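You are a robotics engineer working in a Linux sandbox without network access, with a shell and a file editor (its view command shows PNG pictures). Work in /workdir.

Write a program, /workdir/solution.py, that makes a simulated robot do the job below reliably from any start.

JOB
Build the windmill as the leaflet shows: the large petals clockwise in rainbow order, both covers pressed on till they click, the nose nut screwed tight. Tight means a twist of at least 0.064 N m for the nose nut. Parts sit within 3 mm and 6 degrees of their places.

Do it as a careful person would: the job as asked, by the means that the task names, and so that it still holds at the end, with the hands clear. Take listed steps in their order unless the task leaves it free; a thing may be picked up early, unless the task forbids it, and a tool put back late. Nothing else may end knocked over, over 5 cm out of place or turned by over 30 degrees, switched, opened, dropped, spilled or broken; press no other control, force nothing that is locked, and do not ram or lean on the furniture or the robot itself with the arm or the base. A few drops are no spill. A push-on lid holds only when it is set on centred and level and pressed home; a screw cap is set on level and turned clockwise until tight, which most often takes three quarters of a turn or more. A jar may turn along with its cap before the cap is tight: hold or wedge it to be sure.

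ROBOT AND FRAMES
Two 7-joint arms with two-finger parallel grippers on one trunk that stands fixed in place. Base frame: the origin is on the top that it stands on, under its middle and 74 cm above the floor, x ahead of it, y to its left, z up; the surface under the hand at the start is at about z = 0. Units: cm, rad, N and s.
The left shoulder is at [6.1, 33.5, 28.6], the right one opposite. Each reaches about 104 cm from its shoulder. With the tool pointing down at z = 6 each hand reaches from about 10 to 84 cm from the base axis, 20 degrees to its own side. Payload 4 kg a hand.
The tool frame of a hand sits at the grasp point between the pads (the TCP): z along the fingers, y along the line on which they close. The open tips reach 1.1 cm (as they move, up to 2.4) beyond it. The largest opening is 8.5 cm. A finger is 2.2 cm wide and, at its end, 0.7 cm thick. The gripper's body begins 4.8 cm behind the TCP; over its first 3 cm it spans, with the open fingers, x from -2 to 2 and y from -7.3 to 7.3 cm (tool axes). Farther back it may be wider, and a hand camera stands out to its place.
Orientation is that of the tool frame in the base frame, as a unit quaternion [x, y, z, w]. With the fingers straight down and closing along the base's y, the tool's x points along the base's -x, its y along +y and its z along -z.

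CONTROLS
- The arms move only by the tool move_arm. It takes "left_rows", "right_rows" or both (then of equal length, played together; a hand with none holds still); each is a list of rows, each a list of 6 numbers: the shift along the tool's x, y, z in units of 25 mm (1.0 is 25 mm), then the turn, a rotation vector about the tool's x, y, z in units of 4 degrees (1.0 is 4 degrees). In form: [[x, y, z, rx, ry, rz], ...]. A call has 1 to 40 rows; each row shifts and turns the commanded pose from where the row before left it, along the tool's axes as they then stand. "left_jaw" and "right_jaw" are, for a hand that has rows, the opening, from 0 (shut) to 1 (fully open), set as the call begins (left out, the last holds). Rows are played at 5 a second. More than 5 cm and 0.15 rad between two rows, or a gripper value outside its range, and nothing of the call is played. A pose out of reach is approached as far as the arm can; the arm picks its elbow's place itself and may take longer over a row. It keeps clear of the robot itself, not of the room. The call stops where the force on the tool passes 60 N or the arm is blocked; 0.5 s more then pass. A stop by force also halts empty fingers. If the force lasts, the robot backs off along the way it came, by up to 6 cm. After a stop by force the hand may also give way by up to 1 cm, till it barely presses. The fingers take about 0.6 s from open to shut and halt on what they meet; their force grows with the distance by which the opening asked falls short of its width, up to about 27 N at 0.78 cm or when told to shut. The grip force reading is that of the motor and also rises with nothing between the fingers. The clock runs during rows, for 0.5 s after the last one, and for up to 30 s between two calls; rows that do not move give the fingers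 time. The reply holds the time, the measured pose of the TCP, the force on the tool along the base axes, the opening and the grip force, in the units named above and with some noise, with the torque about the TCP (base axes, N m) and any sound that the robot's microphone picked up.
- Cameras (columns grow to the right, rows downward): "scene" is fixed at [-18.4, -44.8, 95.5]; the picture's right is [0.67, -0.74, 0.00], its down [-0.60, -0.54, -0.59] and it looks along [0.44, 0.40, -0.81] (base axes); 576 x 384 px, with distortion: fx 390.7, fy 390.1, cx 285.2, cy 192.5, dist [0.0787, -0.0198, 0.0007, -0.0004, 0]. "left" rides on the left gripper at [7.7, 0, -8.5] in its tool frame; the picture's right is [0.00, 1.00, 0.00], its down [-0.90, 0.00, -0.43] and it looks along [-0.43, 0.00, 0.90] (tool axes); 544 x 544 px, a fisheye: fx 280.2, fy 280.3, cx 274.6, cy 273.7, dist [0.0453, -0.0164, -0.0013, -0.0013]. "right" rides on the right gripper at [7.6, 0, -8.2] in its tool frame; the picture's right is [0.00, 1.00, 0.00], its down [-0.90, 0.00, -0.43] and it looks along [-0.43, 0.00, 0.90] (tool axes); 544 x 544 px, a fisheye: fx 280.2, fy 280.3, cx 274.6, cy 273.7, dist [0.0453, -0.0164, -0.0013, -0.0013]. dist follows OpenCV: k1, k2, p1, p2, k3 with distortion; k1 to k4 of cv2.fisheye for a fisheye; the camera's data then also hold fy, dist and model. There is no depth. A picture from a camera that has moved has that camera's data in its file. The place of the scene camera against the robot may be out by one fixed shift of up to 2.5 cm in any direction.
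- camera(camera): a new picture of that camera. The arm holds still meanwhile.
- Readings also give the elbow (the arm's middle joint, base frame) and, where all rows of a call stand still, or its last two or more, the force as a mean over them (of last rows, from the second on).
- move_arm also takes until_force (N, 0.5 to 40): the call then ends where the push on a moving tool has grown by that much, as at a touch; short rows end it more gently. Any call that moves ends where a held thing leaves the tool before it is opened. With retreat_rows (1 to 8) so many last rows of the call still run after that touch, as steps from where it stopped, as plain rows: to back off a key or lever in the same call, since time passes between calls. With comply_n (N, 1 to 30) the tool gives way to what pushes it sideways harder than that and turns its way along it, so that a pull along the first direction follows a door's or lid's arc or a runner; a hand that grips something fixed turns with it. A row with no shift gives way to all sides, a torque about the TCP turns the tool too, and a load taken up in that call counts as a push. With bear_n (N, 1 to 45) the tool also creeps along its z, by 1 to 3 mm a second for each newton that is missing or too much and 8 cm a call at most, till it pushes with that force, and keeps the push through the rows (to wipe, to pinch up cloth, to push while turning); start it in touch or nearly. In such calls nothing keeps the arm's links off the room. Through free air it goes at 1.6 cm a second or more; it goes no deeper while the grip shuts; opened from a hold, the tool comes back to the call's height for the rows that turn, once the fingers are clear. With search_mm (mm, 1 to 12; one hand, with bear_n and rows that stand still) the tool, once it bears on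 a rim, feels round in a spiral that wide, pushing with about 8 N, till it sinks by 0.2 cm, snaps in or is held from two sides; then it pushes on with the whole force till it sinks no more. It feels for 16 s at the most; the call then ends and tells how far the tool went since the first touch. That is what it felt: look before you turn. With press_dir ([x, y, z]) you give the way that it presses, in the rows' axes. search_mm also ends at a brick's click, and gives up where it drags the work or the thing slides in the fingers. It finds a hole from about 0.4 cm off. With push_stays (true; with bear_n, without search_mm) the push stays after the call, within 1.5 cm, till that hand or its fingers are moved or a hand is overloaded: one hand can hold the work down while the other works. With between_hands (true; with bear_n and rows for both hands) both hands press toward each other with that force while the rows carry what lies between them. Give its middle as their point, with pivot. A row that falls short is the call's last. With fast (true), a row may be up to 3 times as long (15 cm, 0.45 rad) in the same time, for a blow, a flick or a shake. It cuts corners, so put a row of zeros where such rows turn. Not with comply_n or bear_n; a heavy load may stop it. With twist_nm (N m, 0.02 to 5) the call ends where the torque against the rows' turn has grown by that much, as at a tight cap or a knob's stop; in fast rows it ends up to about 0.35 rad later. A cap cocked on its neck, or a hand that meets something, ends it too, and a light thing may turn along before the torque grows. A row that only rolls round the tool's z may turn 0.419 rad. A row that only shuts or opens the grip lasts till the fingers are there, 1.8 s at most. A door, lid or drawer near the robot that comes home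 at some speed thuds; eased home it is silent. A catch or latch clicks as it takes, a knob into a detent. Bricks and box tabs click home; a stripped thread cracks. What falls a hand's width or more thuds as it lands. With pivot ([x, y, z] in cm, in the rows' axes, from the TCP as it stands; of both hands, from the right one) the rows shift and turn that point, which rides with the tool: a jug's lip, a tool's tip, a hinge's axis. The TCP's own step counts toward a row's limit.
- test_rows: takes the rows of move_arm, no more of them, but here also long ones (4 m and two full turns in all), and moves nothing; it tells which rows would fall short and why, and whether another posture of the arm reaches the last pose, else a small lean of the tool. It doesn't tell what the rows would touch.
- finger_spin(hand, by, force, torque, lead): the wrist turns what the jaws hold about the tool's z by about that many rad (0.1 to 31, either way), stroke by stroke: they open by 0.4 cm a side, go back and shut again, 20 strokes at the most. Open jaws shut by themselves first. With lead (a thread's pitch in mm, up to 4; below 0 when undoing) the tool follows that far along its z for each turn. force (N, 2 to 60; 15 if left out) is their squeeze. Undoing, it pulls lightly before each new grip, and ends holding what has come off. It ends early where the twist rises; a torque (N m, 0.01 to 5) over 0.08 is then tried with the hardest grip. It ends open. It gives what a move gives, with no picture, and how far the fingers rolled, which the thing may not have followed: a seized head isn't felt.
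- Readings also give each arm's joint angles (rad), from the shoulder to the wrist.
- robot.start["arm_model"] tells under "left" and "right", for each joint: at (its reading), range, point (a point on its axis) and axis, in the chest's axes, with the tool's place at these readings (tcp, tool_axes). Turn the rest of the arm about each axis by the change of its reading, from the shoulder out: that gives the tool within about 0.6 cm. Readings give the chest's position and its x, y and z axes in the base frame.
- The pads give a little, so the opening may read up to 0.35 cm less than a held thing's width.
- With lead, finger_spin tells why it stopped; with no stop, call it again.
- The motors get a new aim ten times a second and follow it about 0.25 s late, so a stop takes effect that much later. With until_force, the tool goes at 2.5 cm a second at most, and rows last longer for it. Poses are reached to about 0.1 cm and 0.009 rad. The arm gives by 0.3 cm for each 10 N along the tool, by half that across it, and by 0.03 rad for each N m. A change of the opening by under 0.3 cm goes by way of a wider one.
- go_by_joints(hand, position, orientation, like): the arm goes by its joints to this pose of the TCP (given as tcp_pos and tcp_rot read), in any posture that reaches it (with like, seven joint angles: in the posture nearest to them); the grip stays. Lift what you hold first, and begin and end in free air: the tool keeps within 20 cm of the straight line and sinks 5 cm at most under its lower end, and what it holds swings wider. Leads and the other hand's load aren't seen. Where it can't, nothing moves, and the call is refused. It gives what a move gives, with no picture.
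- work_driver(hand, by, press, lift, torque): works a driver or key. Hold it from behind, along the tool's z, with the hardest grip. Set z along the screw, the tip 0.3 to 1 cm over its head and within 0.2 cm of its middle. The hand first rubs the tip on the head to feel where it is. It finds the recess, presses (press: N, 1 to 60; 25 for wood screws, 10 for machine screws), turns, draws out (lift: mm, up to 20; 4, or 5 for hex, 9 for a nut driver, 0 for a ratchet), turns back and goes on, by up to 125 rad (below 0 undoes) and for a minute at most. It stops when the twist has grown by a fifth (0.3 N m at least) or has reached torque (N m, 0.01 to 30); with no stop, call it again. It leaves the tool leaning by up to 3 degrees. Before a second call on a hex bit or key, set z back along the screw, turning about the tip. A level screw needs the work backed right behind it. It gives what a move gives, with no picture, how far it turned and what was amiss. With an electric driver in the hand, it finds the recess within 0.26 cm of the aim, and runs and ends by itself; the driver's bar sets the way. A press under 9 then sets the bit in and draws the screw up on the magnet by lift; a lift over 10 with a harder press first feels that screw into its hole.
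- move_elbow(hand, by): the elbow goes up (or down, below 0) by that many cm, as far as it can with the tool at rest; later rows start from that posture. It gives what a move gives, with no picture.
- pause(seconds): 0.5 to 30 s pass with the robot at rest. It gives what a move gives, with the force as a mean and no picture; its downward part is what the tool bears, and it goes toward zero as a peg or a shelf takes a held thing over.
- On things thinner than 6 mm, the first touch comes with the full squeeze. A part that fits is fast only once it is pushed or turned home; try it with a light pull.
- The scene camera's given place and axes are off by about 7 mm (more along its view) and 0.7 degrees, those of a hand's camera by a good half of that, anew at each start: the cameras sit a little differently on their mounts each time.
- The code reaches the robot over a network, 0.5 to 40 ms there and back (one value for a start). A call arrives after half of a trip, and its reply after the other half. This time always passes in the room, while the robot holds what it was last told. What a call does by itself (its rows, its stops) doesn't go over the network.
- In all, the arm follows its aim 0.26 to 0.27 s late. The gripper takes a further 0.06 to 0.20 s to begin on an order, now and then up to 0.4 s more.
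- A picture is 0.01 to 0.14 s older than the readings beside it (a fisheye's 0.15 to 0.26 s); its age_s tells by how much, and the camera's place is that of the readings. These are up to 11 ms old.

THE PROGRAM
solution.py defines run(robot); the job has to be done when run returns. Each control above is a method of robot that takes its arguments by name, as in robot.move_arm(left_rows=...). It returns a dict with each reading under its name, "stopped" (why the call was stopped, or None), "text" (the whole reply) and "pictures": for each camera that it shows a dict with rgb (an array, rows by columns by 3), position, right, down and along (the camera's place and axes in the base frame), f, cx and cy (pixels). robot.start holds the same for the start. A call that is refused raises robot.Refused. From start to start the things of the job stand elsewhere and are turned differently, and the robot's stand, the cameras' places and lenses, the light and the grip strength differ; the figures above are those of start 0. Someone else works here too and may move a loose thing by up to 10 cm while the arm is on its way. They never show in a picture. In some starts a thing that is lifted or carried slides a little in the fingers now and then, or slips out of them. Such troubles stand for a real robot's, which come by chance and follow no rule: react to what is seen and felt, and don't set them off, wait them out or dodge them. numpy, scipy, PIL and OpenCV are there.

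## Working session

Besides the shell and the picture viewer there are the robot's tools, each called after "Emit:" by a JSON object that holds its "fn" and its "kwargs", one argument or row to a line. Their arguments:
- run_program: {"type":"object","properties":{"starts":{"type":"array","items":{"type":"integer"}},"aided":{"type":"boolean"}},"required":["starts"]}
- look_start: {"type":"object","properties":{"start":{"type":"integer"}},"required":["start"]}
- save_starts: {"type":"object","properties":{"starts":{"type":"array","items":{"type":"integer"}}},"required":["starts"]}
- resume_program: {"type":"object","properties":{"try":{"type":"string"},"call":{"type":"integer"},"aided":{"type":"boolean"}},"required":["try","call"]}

Start 0 reads:
t: 0.0
left_tcp_pos: [35.74, 11.82, 35.79]
left_tcp_rot: [0.0, 1.0, 0.0, 0.0]
left_contact_force: [0.9, -0.2, 1.2]
left_torque: [0.03, 0.01, 0.0]
left_gripper_width: 8.54
left_grasp_force: 0.1
left_joint angles: [0.194, 0.155, -0.501, 1.546, 0.075, 1.459, 2.443]
left_elbow: [12.18, 32.47, 70.14]
right_tcp_pos: [48.23, -25.09, 26.97]
right_tcp_rot: [0.0, 1.0, 0.0, 0.0]
right_contact_force: [0.9, 0.1, -0.5]
right_torque: [-0.03, 0.0, 0.0]
right_gripper_width: 8.51
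right_grasp_force: 0.1
right_joint angles: [-0.546, 0.595, -1.206, 1.566, 0.564, 1.372, 2.426]
right_elbow: [25.2, -45.96, 64.01]
chest position: [-0.02, -0.01, 28.57]
chest axes: [[1.0, -0.0002, 0.0], [0.0002, 1.0, 0.0], [0.0, 0.0, 1.0]]
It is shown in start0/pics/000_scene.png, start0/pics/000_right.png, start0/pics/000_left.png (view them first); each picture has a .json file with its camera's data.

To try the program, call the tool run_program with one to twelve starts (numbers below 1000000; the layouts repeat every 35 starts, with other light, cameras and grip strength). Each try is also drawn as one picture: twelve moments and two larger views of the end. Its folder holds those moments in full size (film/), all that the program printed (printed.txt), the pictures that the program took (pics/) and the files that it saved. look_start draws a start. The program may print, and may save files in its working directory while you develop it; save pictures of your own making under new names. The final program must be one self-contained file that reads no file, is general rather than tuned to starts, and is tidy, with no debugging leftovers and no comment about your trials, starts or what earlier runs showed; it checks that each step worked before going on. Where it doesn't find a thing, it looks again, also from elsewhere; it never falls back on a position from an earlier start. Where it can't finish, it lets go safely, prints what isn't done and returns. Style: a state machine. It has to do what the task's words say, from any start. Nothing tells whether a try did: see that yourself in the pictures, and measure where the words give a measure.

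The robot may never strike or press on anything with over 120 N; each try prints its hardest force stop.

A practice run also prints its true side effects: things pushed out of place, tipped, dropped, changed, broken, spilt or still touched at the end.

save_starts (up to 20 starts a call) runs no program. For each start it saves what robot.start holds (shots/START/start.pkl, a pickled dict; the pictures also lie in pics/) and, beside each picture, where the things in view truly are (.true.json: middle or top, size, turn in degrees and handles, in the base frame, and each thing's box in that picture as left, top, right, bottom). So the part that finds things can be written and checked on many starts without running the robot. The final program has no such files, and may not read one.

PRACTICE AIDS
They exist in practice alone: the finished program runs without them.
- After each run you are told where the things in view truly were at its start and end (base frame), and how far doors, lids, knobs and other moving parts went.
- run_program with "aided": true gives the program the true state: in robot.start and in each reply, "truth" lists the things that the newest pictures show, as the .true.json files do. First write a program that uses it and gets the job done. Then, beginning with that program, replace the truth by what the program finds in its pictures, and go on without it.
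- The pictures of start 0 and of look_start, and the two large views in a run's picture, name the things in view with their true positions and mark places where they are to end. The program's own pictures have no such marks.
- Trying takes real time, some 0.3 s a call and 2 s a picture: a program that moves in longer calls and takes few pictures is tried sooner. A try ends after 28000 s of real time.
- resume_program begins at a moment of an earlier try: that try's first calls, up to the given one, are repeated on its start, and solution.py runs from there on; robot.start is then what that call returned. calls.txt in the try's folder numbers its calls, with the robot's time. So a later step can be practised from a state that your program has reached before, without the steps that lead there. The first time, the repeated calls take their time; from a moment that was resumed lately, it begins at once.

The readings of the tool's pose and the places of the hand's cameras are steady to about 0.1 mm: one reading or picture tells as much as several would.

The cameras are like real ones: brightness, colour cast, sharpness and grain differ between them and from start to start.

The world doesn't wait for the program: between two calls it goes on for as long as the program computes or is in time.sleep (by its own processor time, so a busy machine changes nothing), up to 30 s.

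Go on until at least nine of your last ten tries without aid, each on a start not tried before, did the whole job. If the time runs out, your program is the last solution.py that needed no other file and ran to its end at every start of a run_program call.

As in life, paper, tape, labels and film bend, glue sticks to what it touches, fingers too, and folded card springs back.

```bash
cd /workdir; ls -laR . | head -50; nproc; free -g; python3 -V; pip list 2>/dev/null
```

```text
.:
total 16
drwxr-xr-x  4 agent agent 4096 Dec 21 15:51 .
drwxr-xr-x 22 root  root  4096 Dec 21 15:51 ..
drwxr-xr-x  2 agent agent 4096 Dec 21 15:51 pics
drwxr-xr-x  3 agent agent 4096 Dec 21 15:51 start0

./pics:
total 8
drwxr-xr-x 2 agent agent 4096 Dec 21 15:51 .
drwxr-xr-x 4 agent agent 4096 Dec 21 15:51 ..

./start0:
total 12
drwxr-xr-x 3 agent agent 4096 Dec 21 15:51 .
drwxr-xr-x 4 agent agent 4096 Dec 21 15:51 ..
drwxr-xr-x 2 agent agent 4096 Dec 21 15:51 pics

./start0/pics:
total 1044
drwxr-xr-x 2 agent agent   4096 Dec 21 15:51 .
drwxr-xr-x 3 agent agent   4096 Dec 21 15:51 ..
-rw-r--r-- 1 agent agent    271 Jan  1  1970 000_left.json
-rw-r--r-- 1 agent agent 369172 Jan  1  1970 000_left.png
-rw-r--r-- 1 agent agent    271 Jan  1  1970 000_right.json
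-rw-r--r-- 1 agent agent 366431 Jan  1  1970 000_right.png
-rw-r--r-- 1 agent agent    273 Jan  1  1970 000_scene.json
-rw-r--r-- 1 agent agent 304455 Jan  1  1970 000_scene.png
2
               total        used        free      shared  buff/cache   available
Mem:               3           0           3           0           0           3
Swap:              0           0           0
Python 3.13.15
```

View /workdir/start0/pics/000_scene.png

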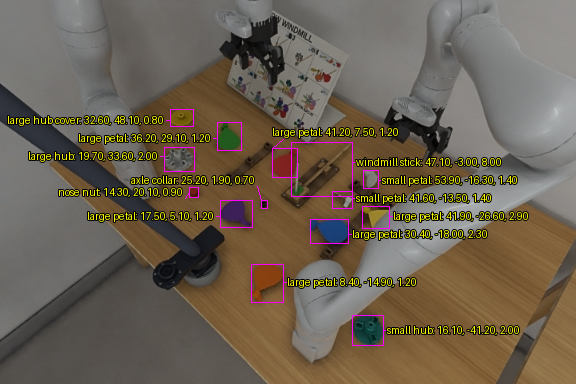

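View /workdir/start0/pics/000_right.png

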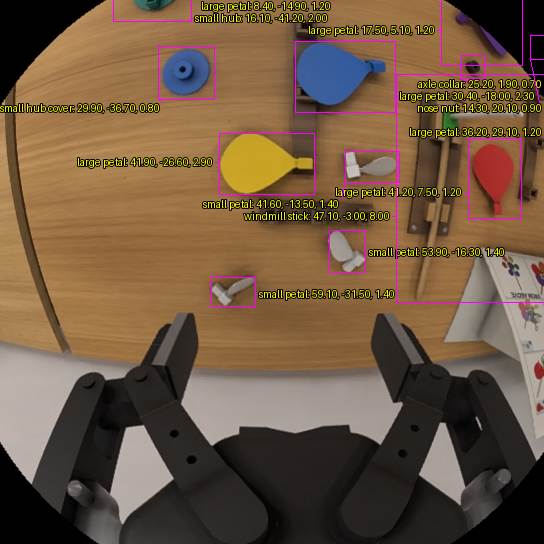

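View /workdir/start0/pics/000_left.png

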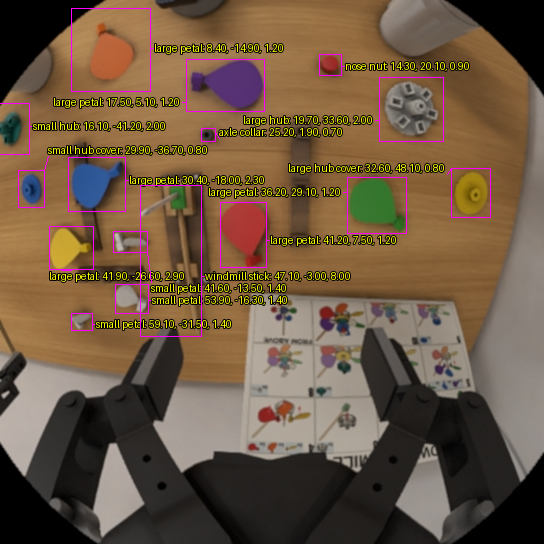

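Emit:
{"fn": "save_starts", "kwargs": {
  "starts": [0,1,2,3,4,5,6,7,8,9,10,11,12,13,14,15,16,17,18,19]
}}

```text
shots/0: start.pkl, pics/000_scene.true.json, pics/000_right.true.json, pics/000_left.true.json
shots/1: start.pkl, pics/000_scene.true.json, pics/000_right.true.json, pics/000_left.true.json
shots/2: start.pkl, pics/000_scene.true.json, pics/000_right.true.json, pics/000_left.true.json
shots/3: start.pkl, pics/000_scene.true.json, pics/000_right.true.json, pics/000_left.true.json
shots/4: start.pkl, pics/000_scene.true.json, pics/000_right.true.json, pics/000_left.true.json
shots/5: start.pkl, pics/000_scene.true.json, pics/000_right.true.json, pics/000_left.true.json
shots/6: start.pkl, pics/000_scene.true.json, pics/000_right.true.json, pics/000_left.true.json
shots/7: start.pkl, pics/000_scene.true.json, pics/000_right.true.json, pics/000_left.true.json
shots/8: start.pkl, pics/000_scene.true.json, pics/000_right.true.json, pics/000_left.true.json
shots/9: start.pkl, pics/000_scene.true.json, pics/000_right.true.json, pics/000_left.true.json
shots/10: start.pkl, pics/000_scene.true.json, pics/000_right.true.json, pics/000_left.true.json
shots/11: start.pkl, pics/000_scene.true.json, pics/000_right.true.json, pics/000_left.true.json
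shots/12: start.pkl, pics/000_scene.true.json, pics/000_right.true.json, pics/000_left.true.json
shots/13: start.pkl, pics/000_scene.true.json, pics/000_right.true.json, pics/000_left.true.json
shots/14: start.pkl, pics/000_scene.true.json, pics/000_right.true.json, pics/000_left.true.json
shots/15: start.pkl, pics/000_scene.true.json, pics/000_right.true.json, pics/000_left.true.json
shots/16: start.pkl, pics/000_scene.true.json, pics/000_right.true.json, pics/000_left.true.json
shots/17: start.pkl, pics/000_scene.true.json, pics/000_right.true.json, pics/000_left.true.json
shots/18: start.pkl, pics/000_scene.true.json, pics/000_right.true.json, pics/000_left.true.json
shots/19: start.pkl, pics/000_scene.true.json, pics/000_right.true.json, pics/000_left.true.json
```

```bash
cd /workdir; cat start0/pics/*.json; python3 -c "
import numpy, scipy, cv2, PIL; print(numpy.__version__, scipy.__version__, cv2.__version__, PIL.__version__)"; python3 -c "help('modules')" 2>/dev/null | head -80; which gcc g++ cc; df -h /workdir
```

```text
{"position": [28.11, 11.83, 44.24], "right": [-0.0008, 1.0, -0.0006], "down": [0.9027, 0.001, 0.4302], "along": [0.4302, -0.0002, -0.9027], "f": 280.2, "cx": 274.6, "cy": 273.7, "fy": 280.3, "dist": [0.0453, -0.0164, -0.0013, -0.0013], "model": "fisheye", "age_s": 0.187}{"position": [40.58, -25.09, 35.26], "right": [-0.0004, 1.0, -0.0004], "down": [0.9024, 0.0006, 0.4309], "along": [0.4309, -0.0001, -0.9024], "f": 280.2, "cx": 274.6, "cy": 273.7, "fy": 280.3, "dist": [0.0453, -0.0164, -0.0013, -0.0013], "model": "fisheye", "age_s": 0.2}{"position": [-18.4, -44.8, 95.5], "right": [0.6719, -0.7406, 0.0], "down": [-0.5978, -0.5424, -0.5902], "along": [0.4371, 0.3966, -0.8072], "f": 390.7, "cx": 285.2, "cy": 192.5, "fy": 390.1, "dist": [0.0787, -0.0198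, 0.0007, -0.0004, 0], "model": "radial", "age_s": 0.095}2.3.5 1.16.1 4.12.0 12.3.0

Please wait a moment while I gather a list of all available modules...

OpenGL              _stat               fcntl               readline
PIL                 _statistics         filecmp             reprlib
__future__          _string             fileinput           resource
__hello__           _strptime           fnmatch             rlcompleter
__phello__          _struct             fractions           robot_link
_abc                _suggestions        fsspec              runpy
_aix_support        _symtable           ftplib              sched
_android_support    _sysconfig          functools           scipy
_apple_support      _sysconfigdata__linux_x86_64-linux-gnu gc                  secrets
_ast                _testbuffer         genericpath         select
_asyncio            _testcapi           getopt              selectors
_bisect             _testclinic         getpass             shelve
_blake2             _testclinic_limited gettext             shlex
_bz2                _testexternalinspection glfw                shutil
_codecs             _testimportmultiple glob                signal
_codecs_cn          _testinternalcapi   graphlib            site
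_codecs_hk          _testlimitedcapi    grp                 smtplib
_codecs_iso2022     _testmultiphase     gzip                socket
_codecs_jp          _testsinglephase    hashlib             socketserver
_codecs_kr          _thread             heapq               sqlite3
_codecs_tw          _threading_local    hmac                sre_compile
_collections        _tokenize           html                sre_constants
_collections_abc    _tracemalloc        http                sre_parse
_colorize           _typing             idlelib             ssl
_compat_pickle      _uuid               imaplib             stat
_compression        _warnings           importlib           statistics
_contextvars        _weakref            importlib_resources string
_csv                _weakrefset         inspect             stringprep
_ctypes             _xxtestfuzz         io                  struct
_ctypes_test        _zoneinfo           ipaddress           subprocess
_curses             abc                 itertools           symtable
_curses_panel       absl                json                sys
_datetime           antigravity         keyword             sysconfig
_dbm                argparse            linecache           syslog
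_decimal            array               locale              tabnanny
_elementtree        ast                 logging             tarfile
_functools          asyncio             lzma                tempfile
_gdbm               atexit              mailbox             termios
_hashlib            base64              marshal             test
_heapq              bdb                 math                textwrap
_imp                binascii            mimetypes           this
_interpchannels     bisect              mmap                threading
_interpqueues       builtins            modulefinder        time
_interpreters       bz2                 mujoco              timeit
_io                 cProfile            multiprocessing     tkinter
_ios_support        calendar            netrc               token
_json               cmath               ntpath              tokenize
_locale             cmd                 nturl2path          tomllib
_lsprof             code                numbers             trace
_lzma               codecs              numpy               traceback
_markupbase         codeop              opcode              tracemalloc
_md5                collections         operator            tty
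_multibytecodec     colorsys            optparse            turtle
_multiprocessing    compileall          os                  turtledemo
_opcode             concurrent          pathlib             types
_opcode_metadata    configparser        pdb                 typing
_operator           contextlib          pickle              typing_extensions
_osx_support        contextvars         pickletools         unicodedata
_pickle             copy                pkgutil             unittest
_posixshmem         copyreg             platform            urllib
_posixsubprocess    csv                 plistlib            uuid
_py_abc             ctypes              poplib              venv
_pydatetime         curses              posix               warnings
_pydecimal          cv2                 posixpath           wave
_pyio               dataclasses         pprint              weakref
_pylong             datetime            profile             webbrowser
_pyrepl             dbm                 pstats              wsgiref
_queue              decimal             pty                 xml
_random             difflib             pwd                 xmlrpc
_sha1               dis                 py_compile          xxlimited
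_sha2               doctest             pyclbr              xxlimited_35
_sha3               email               pydoc               xxsubtype
_signal             encodings           pydoc_data          zipapp
_sitebuiltins       ensurepip           pyexpat             zipfile
_socket             enum                queue               zipimport
_sqlite3            errno               quopri              zipp
_sre                etils               random              zlib
Filesystem      Size  Used Avail Use% Mounted on
/dev/vda        252G  1.4G   80G   2% /which: no gcc in (/usr/local/sbin:/usr/local/bin:/usr/sbin:/usr/bin:/sbin:/bin)
which: no g++ in (/usr/local/sbin:/usr/local/bin:/usr/sbin:/usr/bin:/sbin:/bin)
which: no cc in (/usr/local/sbin:/usr/local/bin:/usr/sbin:/usr/bin:/sbin:/bin)
```

Emit:
{"fn": "save_starts", "kwargs": {
  "starts": [20,21,22,23,24]
}}

```text
shots/20: start.pkl, pics/000_scene.true.json, pics/000_right.true.json, pics/000_left.true.json
shots/21: start.pkl, pics/000_scene.true.json, pics/000_right.true.json, pics/000_left.true.json
shots/22: start.pkl, pics/000_scene.true.json, pics/000_right.true.json, pics/000_left.true.json
shots/23: start.pkl, pics/000_scene.true.json, pics/000_right.true.json, pics/000_left.true.json
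shots/24: start.pkl, pics/000_scene.true.json, pics/000_right.true.json, pics/000_left.true.json
```

```bash
cd /workdir; ls shots/0 shots/0/pics; cat shots/0/pics/000_scene.true.json; echo; cat shots/0/pics/000_right.true.json; python3 -c "
import pickle
d=pickle.load(open('shots/0/start.pkl','rb'))
for k,v in d.items():
    if k=='pictures':
        for c,p in v.items(): print(c,{a:(b if a!='rgb' else b.shape) for a,b in p.items()})
    else: print(k,':',v)
"
```

```text
shots/0:
pics
start.pkl

shots/0/pics:
000_left.json
000_left.png
000_left.true.json
000_right.json
000_right.png
000_right.true.json
000_scene.json
000_scene.png
000_scene.true.json
{"time_s": 0.0, "things": [{"name": "axle collar", "centre": [25.2, 1.9, 0.7], "size": [1.8, 1.8, 1.4], "yaw": 125.0, "tilt": 0, "foot_top_z": [0.0, 1.4], "box": [261, 200, 267, 208]}, {"name": "large hub", "centre": [19.7, 33.6, 2.0], "size": [8.8, 8.8, 4.0], "yaw": 82.0, "tilt": 0, "foot_top_z": [0.0, 4.1], "box": [164, 147, 194, 171]}, {"name": "large petal", "centre": [41.2, 7.5, 1.2], "size": [10.7, 6.9, 4.6], "yaw": -170.0, "tilt": 39, "foot_top_z": [-3.8, 6.1], "box": [272, 148, 297, 177]}, {"name": "large petal", "centre": [8.4, -14.9, 1.2], "size": [10.7, 6.9, 4.6], "yaw": 14.0, "tilt": 38, "foot_top_z": [-3.8, 6.1], "box": [251, 264, 283, 302]}, {"name": "large petal", "centre": [41.9, -26.6, 2.9], "size": [10.7, 6.9, 4.6], "yaw": -90.0, "tilt": 3, "foot_top_z": [0.4, 5.5], "box": [362, 206, 389, 228]}, {"name": "large petal", "centre": [36.2, 29.1, 1.2], "size": [10.7, 6.9, 4.6], "yaw": -125.0, "tilt": 38, "foot_top_z": [-3.8, 6.1], "box": [217, 122, 241, 150]}, {"name": "large petal", "centre": [30.4, -18.0, 2.3], "size": [10.7, 6.9, 4.6], "yaw": -74.0, "tilt": 27, "foot_top_z": [-1.4, 6.0], "box": [310, 219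, 348, 243]}, {"name": "large petal", "centre": [17.5, 5.1, 1.2], "size": [10.7, 6.9, 4.6], "yaw": 80.0, "tilt": 38, "foot_top_z": [-3.8, 6.1], "box": [220, 200, 252, 227]}, {"name": "small hub", "centre": [16.1, -41.2, 2.0], "size": [7.0, 7.0, 4.0], "yaw": -1.0, "tilt": 0, "foot_top_z": [0.0, 4.1], "box": [352, 315, 383, 345]}, {"name": "small petal", "centre": [41.6, -13.5, 1.4], "size": [6.5, 4.1, 3.7], "yaw": 106.0, "tilt": 81, "foot_top_z": [-1.6, 4.4], "box": [332, 191, 352, 208]}, {"name": "small petal", "centre": [59.1, -31.5, 1.4], "size": [6.5, 4.1, 3.7], "yaw": 138.0, "tilt": 81, "foot_top_z": [-1.6, 4.4]}, {"name": "small petal", "centre": [53.9, -16.3, 1.4], "size": [6.5, 4.1, 3.7], "yaw": -124.0, "tilt": 81, "foot_top_z": [-1.6, 4.4], "box": [363, 170, 378, 188]}, {"name": "large hub cover", "centre": [32.6, 48.1, 0.8], "size": [8.0, 8.0, 1.5], "yaw": 79.0, "tilt": 0, "foot_top_z": [0.0, 1.5], "box": [170, 109, 193, 126]}, {"name": "small hub cover", "centre": [29.9, -36.7, 0.8], "size": [6.2, 6.2, 1.5], "yaw": -118.0, "tilt": 0, "foot_top_z": [0.0, 1.5]}, {"name": "nose nut", "centre": [14.3, 20.1, 0.9], "size": [2.6, 2.6, 1.8], "yaw": 147.0, "tilt": 0, "foot_top_z": [0.0, 1.8], "box": [189, 187, 198, 197]}, {"name": "windmill stick", "centre": [47.1, -3.0, 8.0], "size": [2.4, 28.6, 14.7], "yaw": -90.0, "tilt": 0, "foot_top_z": [0.6, 15.3], "box": [291, 142, 352, 196]}]}
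{"time_s": 0.0, "things": [{"name": "axle collar", "centre": [25.2, 1.9, 0.7], "size": [1.8, 1.8, 1.4], "yaw": 125.0, "tilt": 0, "foot_top_z": [0.0, 1.4], "box": [461, 55, 484, 78]}, {"name": "large hub", "centre": [19.7, 33.6, 2.0], "size": [8.8, 8.8, 4.0], "yaw": 82.0, "tilt": 0, "foot_top_z": [0.0, 4.1]}, {"name": "large petal", "centre": [41.2, 7.5, 1.2], "size": [10.7, 6.9, 4.6], "yaw": -170.0, "tilt": 39, "foot_top_z": [-3.8, 6.1], "box": [468, 138, 521, 218]}, {"name": "large petal", "centre": [8.4, -14.9, 1.2], "size": [10.7, 6.9, 4.6], "yaw": 14.0, "tilt": 38, "foot_top_z": [-3.8, 6.1], "box": [337, -48, 397, -22]}, {"name": "large petal", "centre": [41.9, -26.6, 2.9], "size": [10.7, 6.9, 4.6], "yaw": -90.0, "tilt": 3, "foot_top_z": [0.4, 5.5], "box": [219, 133, 314, 194]}, {"name": "large petal", "centre": [36.2, 29.1, 1.2], "size": [10.7, 6.9, 4.6], "yaw": -125.0, "tilt": 38, "foot_top_z": [-3.8, 6.1], "box": [546, 136, 586, 199]}, {"name": "large petal", "centre": [30.4, -18.0, 2.3], "size": [10.7, 6.9, 4.6], "yaw": -74.0, "tilt": 27, "foot_top_z": [-1.4, 6.0], "box": [295, 41, 395, 112]}, {"name": "large petal", "centre": [17.5, 5.1, 1.2], "size": [10.7, 6.9, 4.6], "yaw": 80.0, "tilt": 38, "foot_top_z": [-3.8, 6.1], "box": [441, -8, 522, 65]}, {"name": "small hub", "centre": [16.1, -41.2, 2.0], "size": [7.0, 7.0, 4.0], "yaw": -1.0, "tilt": 0, "foot_top_z": [0.0, 4.1], "box": [113, -36, 191, 21]}, {"name": "small petal", "centre": [41.6, -13.5, 1.4], "size": [6.5, 4.1, 3.7], "yaw": 106.0, "tilt": 81, "foot_top_z": [-1.6, 4.4], "box": [345, 151, 399, 182]}, {"name": "small petal", "centre": [59.1, -31.5, 1.4], "size": [6.5, 4.1, 3.7], "yaw": 138.0, "tilt": 81, "foot_top_z": [-1.6, 4.4], "box": [211, 277, 255, 306]}, {"name": "small petal", "centre": [53.9, -16.3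, 1.4], "size": [6.5, 4.1, 3.7], "yaw": -124.0, "tilt": 81, "foot_top_z": [-1.6, 4.4], "box": [329, 230, 365, 272]}, {"name": "large hub cover", "centre": [32.6, 48.1, 0.8], "size": [8.0, 8.0, 1.5], "yaw": 79.0, "tilt": 0, "foot_top_z": [0.0, 1.5]}, {"name": "small hub cover", "centre": [29.9, -36.7, 0.8], "size": [6.2, 6.2, 1.5], "yaw": -118.0, "tilt": 0, "foot_top_z": [0.0, 1.5], "box": [158, 46, 214, 99]}, {"name": "nose nut", "centre": [14.3, 20.1, 0.9], "size": [2.6, 2.6, 1.8], "yaw": 147.0, "tilt": 0, "foot_top_z": [0.0, 1.8], "box": [530, 35, 549, 59]}, {"name": "windmill stick", "centre": [47.1, -3.0, 8.0], "size": [2.4, 28.6, 14.7], "yaw": -90.0, "tilt": 0, "foot_top_z": [0.6, 15.3], "box": [396, 74, 547, 302]}]}stopped : None
text : t: 0.0
left_tcp_pos: [35.74, 11.82, 35.79]
left_tcp_rot: [0.0, 1.0, 0.0, 0.0]
left_contact_force: [0.9, -0.2, 1.2]
left_torque: [0.03, 0.01, 0.0]
left_gripper_width: 8.54
left_grasp_force: 0.1
left_joint angles: [0.194, 0.155, -0.501, 1.546, 0.075, 1.459, 2.443]
left_elbow: [12.18, 32.47, 70.14]
right_tcp_pos: [48.23, -25.09, 26.97]
right_tcp_rot: [0.0, 1.0, 0.0, 0.0]
right_contact_force: [0.9, 0.1, -0.5]
right_torque: [-0.03, 0.0, 0.0]
right_gripper_width: 8.51
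right_grasp_force: 0.1
right_joint angles: [-0.546, 0.595, -1.206, 1.566, 0.564, 1.372, 2.426]
right_elbow: [25.2, -45.96, 64.01]
chest position: [-0.02, -0.01, 28.57]
chest axes: [[1.0, -0.0002, 0.0], [0.0002, 1.0, 0.0], [0.0, 0.0, 1.0]]
t : 0.0
left_tcp_pos : [35.74, 11.82, 35.79]
left_tcp_rot : [0.0, 1.0, 0.0, 0.0]
left_contact_force : [0.9, -0.2, 1.2]
left_torque : [0.03, 0.01, 0.0]
left_gripper_width : 8.54
left_grasp_force : 0.1
left_joint angles : [0.194, 0.155, -0.501, 1.546, 0.075, 1.459, 2.443]
left_elbow : [12.18, 32.47, 70.14]
right_tcp_pos : [48.23, -25.09, 26.97]
right_tcp_rot : [0.0, 1.0, 0.0, 0.0]
right_contact_force : [0.9, 0.1, -0.5]
right_torque : [-0.03, 0.0, 0.0]
right_gripper_width : 8.51
right_grasp_force : 0.1
right_joint angles : [-0.546, 0.595, -1.206, 1.566, 0.564, 1.372, 2.426]
right_elbow : [25.2, -45.96, 64.01]
chest position : [-0.02, -0.01, 28.57]
chest axes : [[1.0, -0.0002, 0.0], [0.0002, 1.0, 0.0], [0.0, 0.0, 1.0]]
scene {'position': array([-18.4, -44.8,  95.5]), 'right': array([ 0.6719, -0.7406,  0.    ]), 'down': array([-0.5978, -0.5424, -0.5902]), 'along': array([ 0.4371,  0.3966, -0.8072]), 'f': 390.7, 'cx': 285.2, 'cy': 192.5, 'fy': 390.1, 'dist': array([ 0.0787, -0.0198,  0.0007, -0.0004,  0.    ]), 'model': 'radial', 'age_s': 0.095, 'rgb': (384, 576, 3)}
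right {'position': array([ 40.58, -25.09,  35.26]), 'right': array([-4.e-04,  1.e+00, -4.e-04]), 'down': array([9.024e-01, 6.000e-04, 4.309e-01]), 'along': array([ 4.309e-01, -1.000e-04, -9.024e-01]), 'f': 280.2, 'cx': 274.6, 'cy': 273.7, 'fy': 280.3, 'dist': array([ 0.0453, -0.0164, -0.0013, -0.0013]), 'model': 'fisheye', 'age_s': 0.2, 'rgb': (544, 544, 3)}
left {'position': array([28.11, 11.83, 44.24]), 'right': array([-8.e-04,  1.e+00, -6.e-04]), 'down': array([0.9027, 0.001 , 0.4302]), 'along': array([ 4.302e-01, -2.000e-04, -9.027e-01]), 'f': 280.2, 'cx': 274.6, 'cy': 273.7, 'fy': 280.3, 'dist': array([ 0.0453, -0.0164, -0.0013, -0.0013]), 'model': 'fisheye', 'age_s': 0.187, 'rgb': (544, 544, 3)}
arm_model : {'left': {'at': [0.19391, 0.15533, -0.50073, 1.54566, 0.07487, 1.45979, 2.44381], 'range': [[-3.05433, 3.05433], [-2.19911, 2.19911], [-3.05433, 3.05433], [0.03491, 2.53073], [-3.05433, 3.05433], [-2.04204, 2.04204], [-3.05433, 3.05433]], 'point': [[6.0, 33.0, -12.83], [6.1, 33.53, 0.0], [9.42, 33.53, 20.79], [12.21, 32.41, 41.62], [27.67, 18.61, 39.36], [35.73, 11.83, 38.18], [35.72, 11.81, 21.44]], 'axis': [[0.0, 0.0, -1.0], [0.1927, 0.9813, 0.0], [0.1518, -0.0298, 0.988], [0.6345, 0.7694, -0.0743], [0.7615, -0.6387, -0.1109], [0.6426, 0.7662, 0.0], [0.0, 0.0, -1.0]], 'slides': [False, False, False, False, False, False, False], 'tcp': [35.72, 11.81, 7.23], 'tool_axes': [[-1.0, 0.0001, 0.0], [0.0001, 1.0, 0.0], [0.0, 0.0, -1.0]]}, 'right': {'at': [-0.54611, 0.59516, -1.2055, 1.56573, 0.56339, 1.37253, 2.42583], 'range': [[-3.05433, 3.05433], [-2.19911, 2.19911], [-3.05433, 3.05433], [0.03491, 2.53073], [-3.05433, 3.05433], [-2.04204, 2.04204], [-3.05433, 3.05433]], 'point': [[6.0, -33.0, -12.83], [5.72, -33.46, 0.0], [15.47, -40.13, 17.42], [25.25, -45.81, 35.18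], [40.37, -31.95, 31.42], [48.2, -25.13, 29.35], [48.2, -25.11, 12.6]], 'axis': [[0.0, 0.0, 1.0], [0.5194, 0.8545, 0.0], [-0.4791, 0.2912, -0.828], [-0.4753, 0.707, 0.5237], [-0.7403, -0.643, 0.1961], [-0.6557, 0.755, 0.0], [-0.0006, -0.0005, 1.0]], 'slides': [False, False, False, False, False, False, False], 'tcp': [48.21, -25.1, -1.6], 'tool_axes': [[-1.0, 0.0007, -0.0006], [0.0007, 1.0, 0.0005], [0.0006, 0.0005, -1.0]]}}
```

```bash
cd /workdir; mkdir -p tmp; cat > tools.py <<'EOF'
import cv2, numpy as np, json, pickle, sys
def montage(ims, cols, out, scale=1):
    h=max(i.shape[0] for i in ims); w=max(i.shape[1] for i in ims)
    rows=(len(ims)+cols-1)//cols
    M=np.zeros((rows*h,cols*w,3),np.uint8)
    for k,i in enumerate(ims):
        M[k//cols*h:k//cols*h+i.shape[0],k%cols*w:k%cols*w+i.shape[1]]=i
    if scale!=1: M=cv2.resize(M,None,fx=scale,fy=scale,interpolation=cv2.INTER_CUBIC if scale>1 else cv2.INTER_AREA)
    cv2.imwrite(out,M)
EOF
python3 -c "
from tools import *
montage([cv2.imread(f'shots/{s}/pics/000_scene.png') for s in range(9)],3,'tmp/m.png')
"
```

```text
(no output)
```

View /workdir/tmp/m.png

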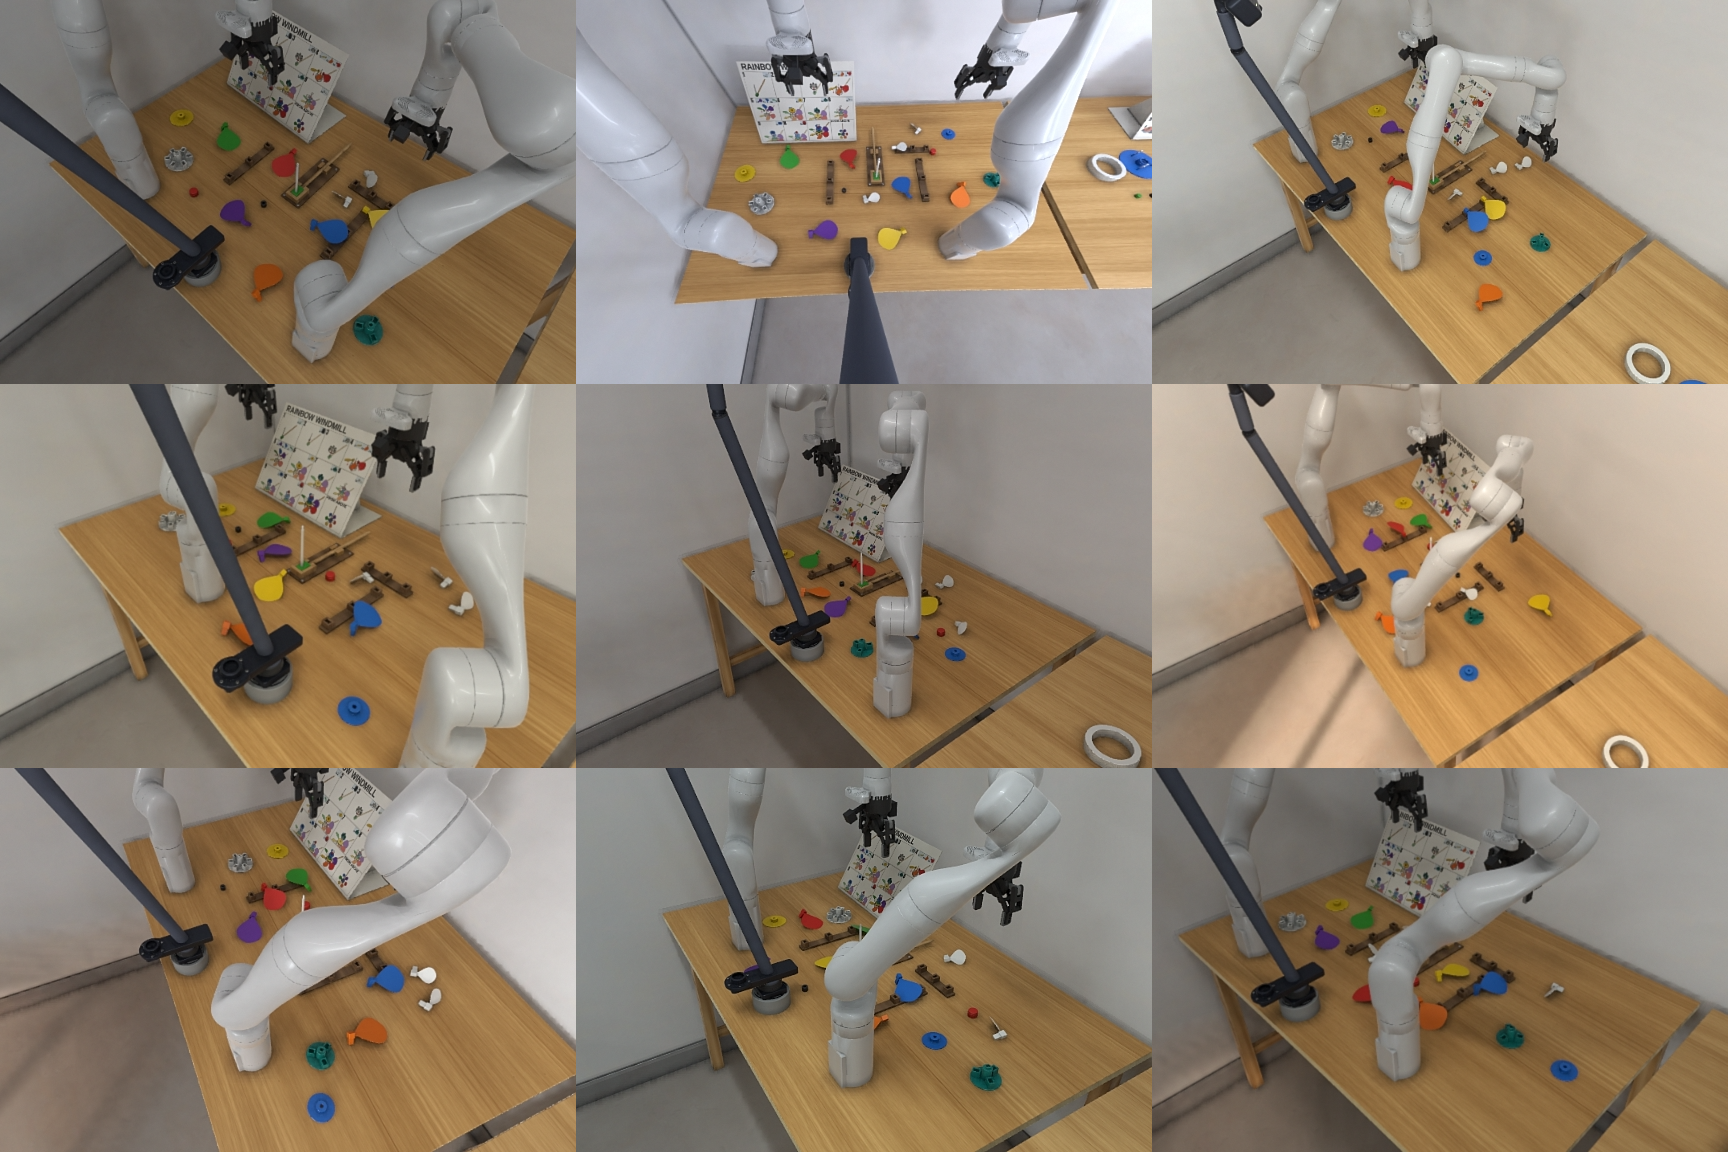

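Emit:
{"fn": "look_start", "kwargs": {
  "start": 1
}}

```text
t: 0.0
left_tcp_pos: [44.08, 13.12, 34.51]
left_tcp_rot: [0.0, 1.0, 0.0, 0.0]
left_contact_force: [0.5, 0.0, -0.5]
left_torque: [-0.02, 0.01, 0.0]
left_gripper_width: 8.52
left_grasp_force: 0.1
left_joint angles: [0.201, 0.309, -0.393, 1.389, 0.117, 1.464, 2.552]
left_elbow: [18.54, 30.93, 68.76]
right_tcp_pos: [49.77, -38.61, 27.3]
right_tcp_rot: [0.0, 1.0, 0.0, 0.001]
right_contact_force: [-0.4, 0.5, -0.7]
right_torque: [0.05, 0.03, -0.02]
right_gripper_width: 8.55
right_grasp_force: 0.0
right_joint angles: [0.564, 0.483, 1.07, 1.573, -0.433, 1.344, -2.587]
right_elbow: [23.31, -22.77, 65.34]
chest position: [-0.0, 0.01, 28.58]
chest axes: [[1.0, -0.0002, 0.0], [0.0002, 1.0, 0.0], [0.0, 0.0, 1.0]]
head pan, tilt: [-0.04, 1.108]
pictures: runs/003_start1/pics/000_scene.png, runs/003_start1/pics/000_right.png, runs/003_start1/pics/000_left.png
```

```bash
cd /workdir; cat > lib0.py <<'EOF'
import numpy as np, cv2, math, pickle
from scipy.spatial.transform import Rotation as Rot
def rotv(v): return Rot.from_rotvec(v).as_matrix()
def rvec(R): return Rot.from_matrix(R).as_rotvec()
def Rz(a): return rotv([0,0,a])
def Ry(a): return rotv([0,a,0])
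def Rx(a): return rotv([a,0,0])
def unit(v): v=np.asarray(v,float); return v/np.linalg.norm(v)
DOWN=np.diag([-1.,1,-1])
D=math.radians
class Cam:
    def __init__(s,p):
        s.pos=np.array(p['position'],float)
        R=np.array([p['right'],p['down'],p['along']],float).T
        u,_,vt=np.linalg.svd(R); s.R=u@vt
        s.f=np.array([p['f'],p.get('fy',p['f'])]); s.c=np.array([p['cx'],p['cy']]); s.k=np.array(p['dist'],float); s.fish=p['model']=='fisheye'
        s.rgb=p.get('rgb')
    def project(s,P):
        q=(np.asarray(P,float)-s.pos)@s.R
        if s.fish:
            r=np.hypot(q[...,0],q[...,1])+1e-12; t=np.arctan2(r,q[...,2]); t2=t*t
            d=t*(1+t2*(s.k[0]+t2*(s.k[1]+t2*(s.k[2]+t2*s.k[3]))))
            return q[...,:2]*(d/r)[...,None]*s.f+s.c
        x=q[...,0]/q[...,2]; y=q[...,1]/q[...,2]; r2=x*x+y*y; k=s.k
        g=1+r2*(k[0]+r2*(k[1]+r2*k[4]))
        return np.stack([x*g+2*k[2]*x*y+k[3]*(r2+2*x*x),y*g+k[2]*(r2+2*y*y)+2*k[3]*x*y],-1)*s.f+s.c
    def rays(s,uv):
        m=(np.asarray(uv,float)-s.c)/s.f
        d=np.hypot(m[...,0],m[...,1])+1e-12; t=d.copy()
        if s.fish:
            for _ in range(8):
                t2=t*t; t=d/(1+t2*(s.k[0]+t2*(s.k[1]+t2*(s.k[2]+t2*s.k[3]))))
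            v=np.concatenate([m*(np.sin(t)/d)[...,None],np.cos(t)[...,None]],-1)
        else:
            for _ in range(8):
                t2=t*t; t=d/(1+t2*(s.k[0]+t2*(s.k[1]+t2*s.k[4])))
            v=np.concatenate([m*(t/d)[...,None],np.ones_like(t)[...,None]],-1); v/=np.linalg.norm(v,axis=-1,keepdims=True)
        return v@s.R.T
    def on_z(s,uv,z=0):
        r=s.rays(uv); return s.pos+r*((z-s.pos[2])/r[...,2])[...,None]
class Arm:
    def __init__(s,robot,hand):
        s.r=robot; s.h=hand; s.take(robot.start); s.pc,s.Rc=s.p.copy(),s.R.copy()
    def take(s,o):
        s.o=o; s.p=np.array(o[s.h+'_tcp_pos'],float); s.R=Rot.from_quat(o[s.h+'_tcp_rot']).as_matrix(); s.q=np.array(o[s.h+'_joint angles'])
        s.w=o[s.h+'_gripper_width']; s.F=np.array(o[s.h+'_contact_force'])
    def rows(s,p,R,step=3.5,ang=0.13,p0=None,R0=None):
        p0=s.pc if p0 is None else p0; R0=s.Rc if R0 is None else R0
        rv=rvec(R0.T@R); n=max(1,int(np.ceil(max(np.linalg.norm(p-p0)/step,np.linalg.norm(rv)/ang))))
        return [list(map(float,np.r_[(R0@rotv(rv*i/n)).T@(p-p0)/n/2.5,rv/n/D(4)])) for i in range(n)]
    def move(s,p=None,R=None,jaw=None,step=3.5,ang=0.13,**kw):
        p=s.pc if p is None else np.array(p,float); R=s.Rc if R is None else R
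        rows=s.rows(p,R,step,ang)
        for i in range(0,len(rows),40):
            a={s.h+'_rows':rows[i:i+40]}
            if jaw is not None: a[s.h+'_jaw']=float(jaw)
            o=s.r.move_arm(**a,**kw); s.take(o)
            if o['stopped']: break
        if o['stopped']: print('STOP',o['stopped']); s.pc,s.Rc=s.p.copy(),s.R.copy()
        else: s.pc,s.Rc=p,R
        return o
    def joints(s,p,R,like=None):
        a=dict(hand=s.h,position=list(map(float,p)),orientation=list(map(float,Rot.from_matrix(R).as_quat())))
        if like is not None: a['like']=list(map(float,like))
        o=s.r.go_by_joints(**a); s.take(o); s.pc,s.Rc=np.array(p,float),R
        return o
    def pic(s):
        o=s.r.camera(camera=s.h); return o['pictures'][s.h]
CAMP=np.array([7.65,0,-8.35]); 
def cam_pose(target,dist,R):
    "TCP position so that the camera's axis passes through target at dist"
    return np.array(target)-R@(CAMP+dist*unit([-.43,0,.9026]))
EOF
python3 -c "
from lib0 import *
import json
c=Cam(json.load(open('shots/0/pics/000_left.json')))
print(c.on_z(np.array([[251,295],[456,302]]),0.5))
for s in range(25):
    T={}
    for cam in ['scene','left','right']:
        t=json.load(open(f'shots/{s}/pics/000_{cam}.true.json'))
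        for x in t['things']: T[(x['name'],tuple(x['centre']))]=x
    print(s,len(T))
    print('   ', ' | '.join(f\"{k[0]} {k[1]} y{v['yaw']:.0f} t{v['tilt']}\" for k,v in sorted(T.items())) if s<8 else [(k[1],v['yaw']) for k,v in T.items() if 'stick' in k[0]],[ (v['tilt'],v['centre'][2]) for k,v in sorted(T.items()) if 'petal' in k[0]], [(k[0],v['tilt'],k[1][2]) for k,v in T.items() if 'petal' not in k[0] and v['tilt']>0])
"

```

```text
[[53.20842055  7.57284911  0.5       ]
 [55.49594317 49.92845106  0.5       ]]
0 16
    axle collar (25.2, 1.9, 0.7) y125 t0 | large hub (19.7, 33.6, 2.0) y82 t0 | large hub cover (32.6, 48.1, 0.8) y79 t0 | large petal (8.4, -14.9, 1.2) y14 t38 | large petal (17.5, 5.1, 1.2) y80 t38 | large petal (30.4, -18.0, 2.3) y-74 t27 | large petal (36.2, 29.1, 1.2) y-125 t38 | large petal (41.2, 7.5, 1.2) y-170 t39 | large petal (41.9, -26.6, 2.9) y-90 t3 | nose nut (14.3, 20.1, 0.9) y147 t0 | small hub (16.1, -41.2, 2.0) y-1 t0 | small hub cover (29.9, -36.7, 0.8) y-118 t0 | small petal (41.6, -13.5, 1.4) y106 t81 | small petal (53.9, -16.3, 1.4) y-124 t81 | small petal (59.1, -31.5, 1.4) y138 t81 | windmill stick (47.1, -3.0, 8.0) y-90 t0 [(38, 1.2), (38, 1.2), (27, 2.3), (38, 1.2), (39, 1.2), (3, 2.9), (81, 1.4), (81, 1.4), (81, 1.4)] []
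1 16
    axle collar (29.2, 5.3, 0.7) y5 t0 | large hub (24.6, 36.9, 2.0) y-83 t0 | large hub cover (38.6, 46.0, 0.8) y-54 t0 | large petal (9.9, -12.2, 1.2) y110 t38 | large petal (12.5, 12.7, 1.2) y-80 t38 | large petal (25.7, -40.7, 1.2) y161 t39 | large petal (29.8, -18.9, 1.2) y18 t38 | large petal (44.8, 2.8, 1.2) y9 t38 | large petal (45.6, 28.9, 1.2) y-171 t39 | leaflet (63.9, 20.8, 13.3) y-89 t0 | nose nut (47.0, -33.9, 0.9) y-33 t0 | small hub (32.4, -55.6, 2.0) y-167 t0 | small hub cover (57.3, -43.1, 0.8) y119 t0 | small petal (25.5, -5.5, 1.4) y-74 t81 | small petal (49.1, -19.1, 2.0) y-87 t28 | small petal (60.6, -27.4, 1.4) y51 t81 [(38, 1.2), (38, 1.2), (39, 1.2), (38, 1.2), (38, 1.2), (39, 1.2), (81, 1.4), (28, 2.0), (81, 1.4)] []
2 16
    axle collar (29.9, 22.9, 0.7) y-13 t0 | large hub (20.6, 29.6, 2.0) y165 t0 | large hub cover (43.3, 37.0, 0.8) y-155 t0 | large petal (16.5, -61.2, 1.2) y9 t39 | large petal (23.3, -6.0, 1.2) y-83 t38 | large petal (33.4, -36.6, 2.9) y-90 t3 | large petal (40.9, 22.6, 1.2) y108 t39 | large petal (41.9, -36.6, 2.9) y-90 t3 | large petal (45.2, 2.6, 1.4) y54 t17 | leaflet (64.4, 12.5, 13.3) y-92 t0 | nose nut (15.0, -14.5, 0.9) y37 t0 | small hub (45.0, -57.5, 2.0) y34 t0 | small hub cover (25.7, -49.3, 0.8) y-168 t0 | small petal (36.3, -22.8, 1.4) y-157 t81 | small petal (58.7, -22.9, 1.4) y-17 t81 | small petal (68.1, -27.2, 1.4) y-4 t81 [(39, 1.2), (38, 1.2), (3, 2.9), (39, 1.2), (3, 2.9), (17, 1.4), (81, 1.4), (81, 1.4), (81, 1.4)] []
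3 16
    axle collar (28.0, 50.0, 0.7) y-120 t0 | large hub (14.9, 66.9, 2.0) y-6 t0 | large hub cover (31.6, 63.5, 0.8) y-144 t0 | large petal (4.1, 13.5, 1.2) y-57 t39 | large petal (17.1, 47.3, 1.2) y145 t39 | large petal (19.1, 22.5, 1.2) y-166 t39 | large petal (27.6, -1.3, 1.6) y12 t12 | large petal (28.9, 33.4, 1.2) y-8 t39 | large petal (39.1, 46.7, 1.2) y125 t38 | leaflet (58.1, 47.6, 13.3) y-90 t0 | nose nut (33.2, 15.4, 0.9) y17 t0 | small hub (29.7, -23.9, 2.0) y-46 t0 | small hub cover (8.6, -15.7, 0.8) y-152 t0 | small petal (38.1, 8.8, 1.4) y179 t81 | small petal (49.6, -12.9, 1.4) y7 t81 | small petal (54.0, -3.5, 1.4) y90 t81 [(39, 1.2), (39, 1.2), (39, 1.2), (12, 1.6), (39, 1.2), (38, 1.2), (81, 1.4), (81, 1.4), (81, 1.4)] []
4 16
    axle collar (30.2, 24.2, 0.7) y127 t0 | large hub (10.6, 48.5, 2.0) y8 t0 | large hub cover (26.0, 58.5, 0.8) y8 t0 | large petal (19.3, 24.8, 1.2) y-35 t38 | large petal (20.3, 12.4, 1.2) y-173 t39 | large petal (29.5, -11.5, 1.2) y84 t39 | large petal (31.1, 46.4, 1.2) y-159 t39 | large petal (41.9, -6.6, 2.9) y-90 t3 | large petal (42.7, 27.8, 1.2) y-88 t39 | leaflet (60.3, 49.8, 13.3) y-89 t0 | nose nut (37.3, -19.4, 0.9) y-151 t0 | small hub (13.1, -10.0, 2.0) y-24 t0 | small hub cover (33.6, -29.1, 0.8) y-157 t0 | small petal (44.3, -22.1, 1.4) y-116 t81 | small petal (52.7, 8.1, 1.4) y-87 t81 | small petal (59.3, 0.5, 1.4) y-5 t81 [(38, 1.2), (39, 1.2), (39, 1.2), (39, 1.2), (3, 2.9), (39, 1.2), (81, 1.4), (81, 1.4), (81, 1.4)] []
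5 16
    axle collar (39.4, -12.7, 0.7) y-81 t0 | large hub (32.7, 39.9, 2.0) y33 t0 | large hub cover (45.8, 36.4, 0.8) y92 t0 | large petal (6.4, -18.0, 1.2) y-71 t39 | large petal (20.0, -1.5, 1.2) y51 t39 | large petal (22.1, 22.1, 1.2) y-116 t27 | large petal (33.6, 20.6, 2.9) y90 t3 | large petal (44.9, 20.7, 1.2) y96 t39 | large petal (55.2, -41.6, 1.2) y74 t39 | leaflet (63.8, 23.6, 13.3) y-94 t0 | nose nut (39.6, 6.0, 0.9) y68 t0 | small hub (32.5, -32.0, 2.0) y-39 t0 | small hub cover (17.3, -49.2, 0.8) y-134 t0 | small petal (19.9, -19.1, 1.4) y-139 t81 | small petal (37.6, -22.2, 0.9) y-52 t48 | small petal (44.9, 5.3, 1.4) y176 t81 [(39, 1.2), (39, 1.2), (27, 1.2), (3, 2.9), (39, 1.2), (39, 1.2), (81, 1.4), (48, 0.9), (81, 1.4)] []
6 16
    axle collar (18.0, 24.6, 0.7) y147 t0 | large hub (27.7, 33.8, 2.0) y-139 t0 | large hub cover (42.6, 35.0, 0.8) y-47 t0 | large petal (7.2, -17.0, 1.2) y160 t39 | large petal (19.8, 4.1, 1.2) y-125 t38 | large petal (30.8, 13.4, 1.4) y-81 t16 | large petal (33.9, -40.5, 1.2) y-8 t39 | large petal (42.7, 16.1, 2.4) y98 t26 | large petal (47.0, -29.5, 1.5) y-13 t14 | leaflet (62.2, 24.0, 13.3) y-88 t0 | nose nut (39.7, 5.4, 0.9) y114 t0 | small hub (20.8, -40.6, 2.0) y-97 t0 | small hub cover (15.3, -51.2, 0.8) y-175 t0 | small petal (25.1, -12.4, 1.4) y-51 t81 | small petal (54.3, -39.0, 1.4) y26 t81 | small petal (57.6, -31.6, 1.4) y-46 t81 [(39, 1.2), (38, 1.2), (16, 1.4), (39, 1.2), (26, 2.4), (14, 1.5), (81, 1.4), (81, 1.4), (81, 1.4)] []
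7 16
    axle collar (10.2, 0.8, 0.7) y-120 t0 | large hub (38.9, 33.2, 2.0) y-77 t0 | large hub cover (18.3, 41.7, 0.8) y76 t0 | large petal (2.1, 14.6, 1.2) y-142 t39 | large petal (17.2, -21.4, 1.2) y162 t39 | large petal (21.4, 7.6, 1.2) y69 t39 | large petal (28.2, 34.8, 1.2) y-90 t39 | large petal (33.4, -14.6, 1.8) y-101 t16 | large petal (40.5, 18.7, 1.6) y88 t10 | nose nut (43.2, -31.6, 0.9) y120 t0 | small hub (30.8, -50.0, 2.0) y7 t0 | small hub cover (28.5, -34.3, 0.8) y27 t0 | small petal (20.3, -10.2, 1.4) y-34 t81 | small petal (43.6, -39.2, 1.4) y82 t81 | small petal (55.9, -8.9, 1.4) y-35 t81 | windmill stick (42.1, 2.0, 8.0) y-90 t0 [(39, 1.2), (39, 1.2), (39, 1.2), (39, 1.2), (16, 1.8), (10, 1.6), (81, 1.4), (81, 1.4), (81, 1.4)] []
8 16
    [] [(38, 1.2), (14, 1.5), (39, 1.2), (37, 1.2), (38, 1.2), (14, 1.5), (81, 1.4), (81, 1.4), (81, 1.4)] []
9 16
    [] [(38, 1.2), (39, 1.2), (17, 1.4), (39, 1.2), (38, 1.2), (39, 1.2), (57, 1.0), (81, 1.4), (81, 1.4)] []
10 16
    [] [(38, 1.2), (39, 1.2), (36, 1.6), (3, 2.9), (3, 2.9), (38, 1.2), (81, 1.4), (81, 1.4), (81, 1.4)] []
11 16
    [] [(38, 1.2), (38, 1.2), (39, 1.2), (39, 1.2), (39, 1.2), (38, 1.2), (3, 2.6), (81, 1.4), (81, 1.4)] []
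12 16
    [((47.1, -3.0, 8.0), -90.0)] [(39, 1.2), (39, 1.2), (14, 1.8), (3, 2.9), (38, 1.2), (38, 1.2), (81, 1.4), (81, 1.4), (20, 1.1)] []
13 16
    [((47.1, 7.0, 8.0), -90.0)] [(38, 1.2), (12, 1.9), (39, 1.2), (38, 1.2), (12, 1.5), (39, 1.2), (81, 1.4), (81, 1.4), (81, 1.4)] []
14 16
    [((42.1, 2.0, 8.0), -90.0)] [(3, 2.9), (39, 1.2), (38, 1.2), (39, 1.2), (39, 1.2), (39, 1.2), (81, 1.4), (81, 1.4), (81, 1.4)] []
15 16
    [] [(38, 1.2), (39, 1.2), (38, 1.2), (11, 1.9), (39, 1.2), (39, 1.2), (81, 1.4), (81, 1.4), (81, 1.4)] []
16 16
    [((47.1, 17.0, 8.0), -90.0)] [(39, 1.2), (14, 1.5), (3, 2.9), (39, 1.2), (39, 1.2), (39, 1.2), (81, 1.4), (81, 1.4), (81, 1.4)] []
17 16
    [((42.1, -18.0, 8.0), -90.0)] [(38, 1.2), (39, 1.2), (39, 1.2), (39, 1.2), (39, 1.2), (39, 1.2), (81, 1.4), (81, 1.4), (20, 1.1)] []
18 16
    [((47.1, 17.0, 8.0), -90.0)] [(39, 1.2), (39, 1.2), (39, 1.2), (39, 1.2), (39, 1.2), (3, 2.9), (81, 1.4), (81, 1.4), (81, 1.4)] []
19 16
    [((47.1, -13.0, 8.0), -90.0)] [(38, 1.2), (38, 1.2), (39, 1.2), (38, 1.2), (38, 1.2), (39, 1.2), (81, 1.4), (81, 1.4), (81, 1.4)] []
20 16
    [((47.1, 7.0, 8.0), -90.0)] [(39, 1.2), (38, 1.2), (39, 1.2), (12, 1.8), (39, 1.2), (38, 1.2), (81, 1.4), (81, 1.4), (81, 1.4)] []
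21 16
    [((47.1, -3.0, 8.0), -90.0)] [(38, 1.2), (38, 1.2), (12, 1.6), (39, 1.2), (39, 1.2), (4, 2.2), (81, 1.4), (81, 1.4), (81, 1.4)] []
22 16
    [((47.1, -18.0, 8.0), -90.0)] [(39, 1.2), (15, 1.5), (3, 2.9), (39, 1.2), (3, 2.9), (17, 1.4), (81, 1.4), (81, 1.4), (81, 1.4)] []
23 16
    [((47.1, 17.0, 8.0), -90.0)] [(39, 1.2), (39, 1.2), (39, 1.2), (38, 1.2), (38, 1.2), (38, 1.2), (81, 1.4), (81, 1.4), (81, 1.4)] []
24 16
    [] [(39, 1.2), (38, 1.2), (39, 1.2), (17, 1.7), (39, 1.2), (39, 1.2), (81, 1.4), (34, 0.9), (81, 1.4)] []
```

```bash
cd /workdir; cat > ex1.py <<'EOF'
def run(robot):
    L=Arm(robot,'left'); R=Arm(robot,'right')
    Rt=Ry(-D(50))@DOWN
    c=np.array([61.0,20.8,14.5])
    n=0
    L.move(cam_pose(c+[0,0,5],28,Rt),Rt); L.pic()
    for dz,dy in [(9,-10),(9,0),(9,10),(2,10),(2,0),(2,-10),(-3,-10),(-3,0),(-3,10)]:
        t=c+[dz*0.4,dy,dz+1]
        o=L.move(cam_pose(t,17,Rt),Rt); 
        print(o['text']); print(list(o['pictures'].keys()))
        L.pic()
EOF
cat lib0.py ex1.py > solution.py
```

```text
(no output)
```

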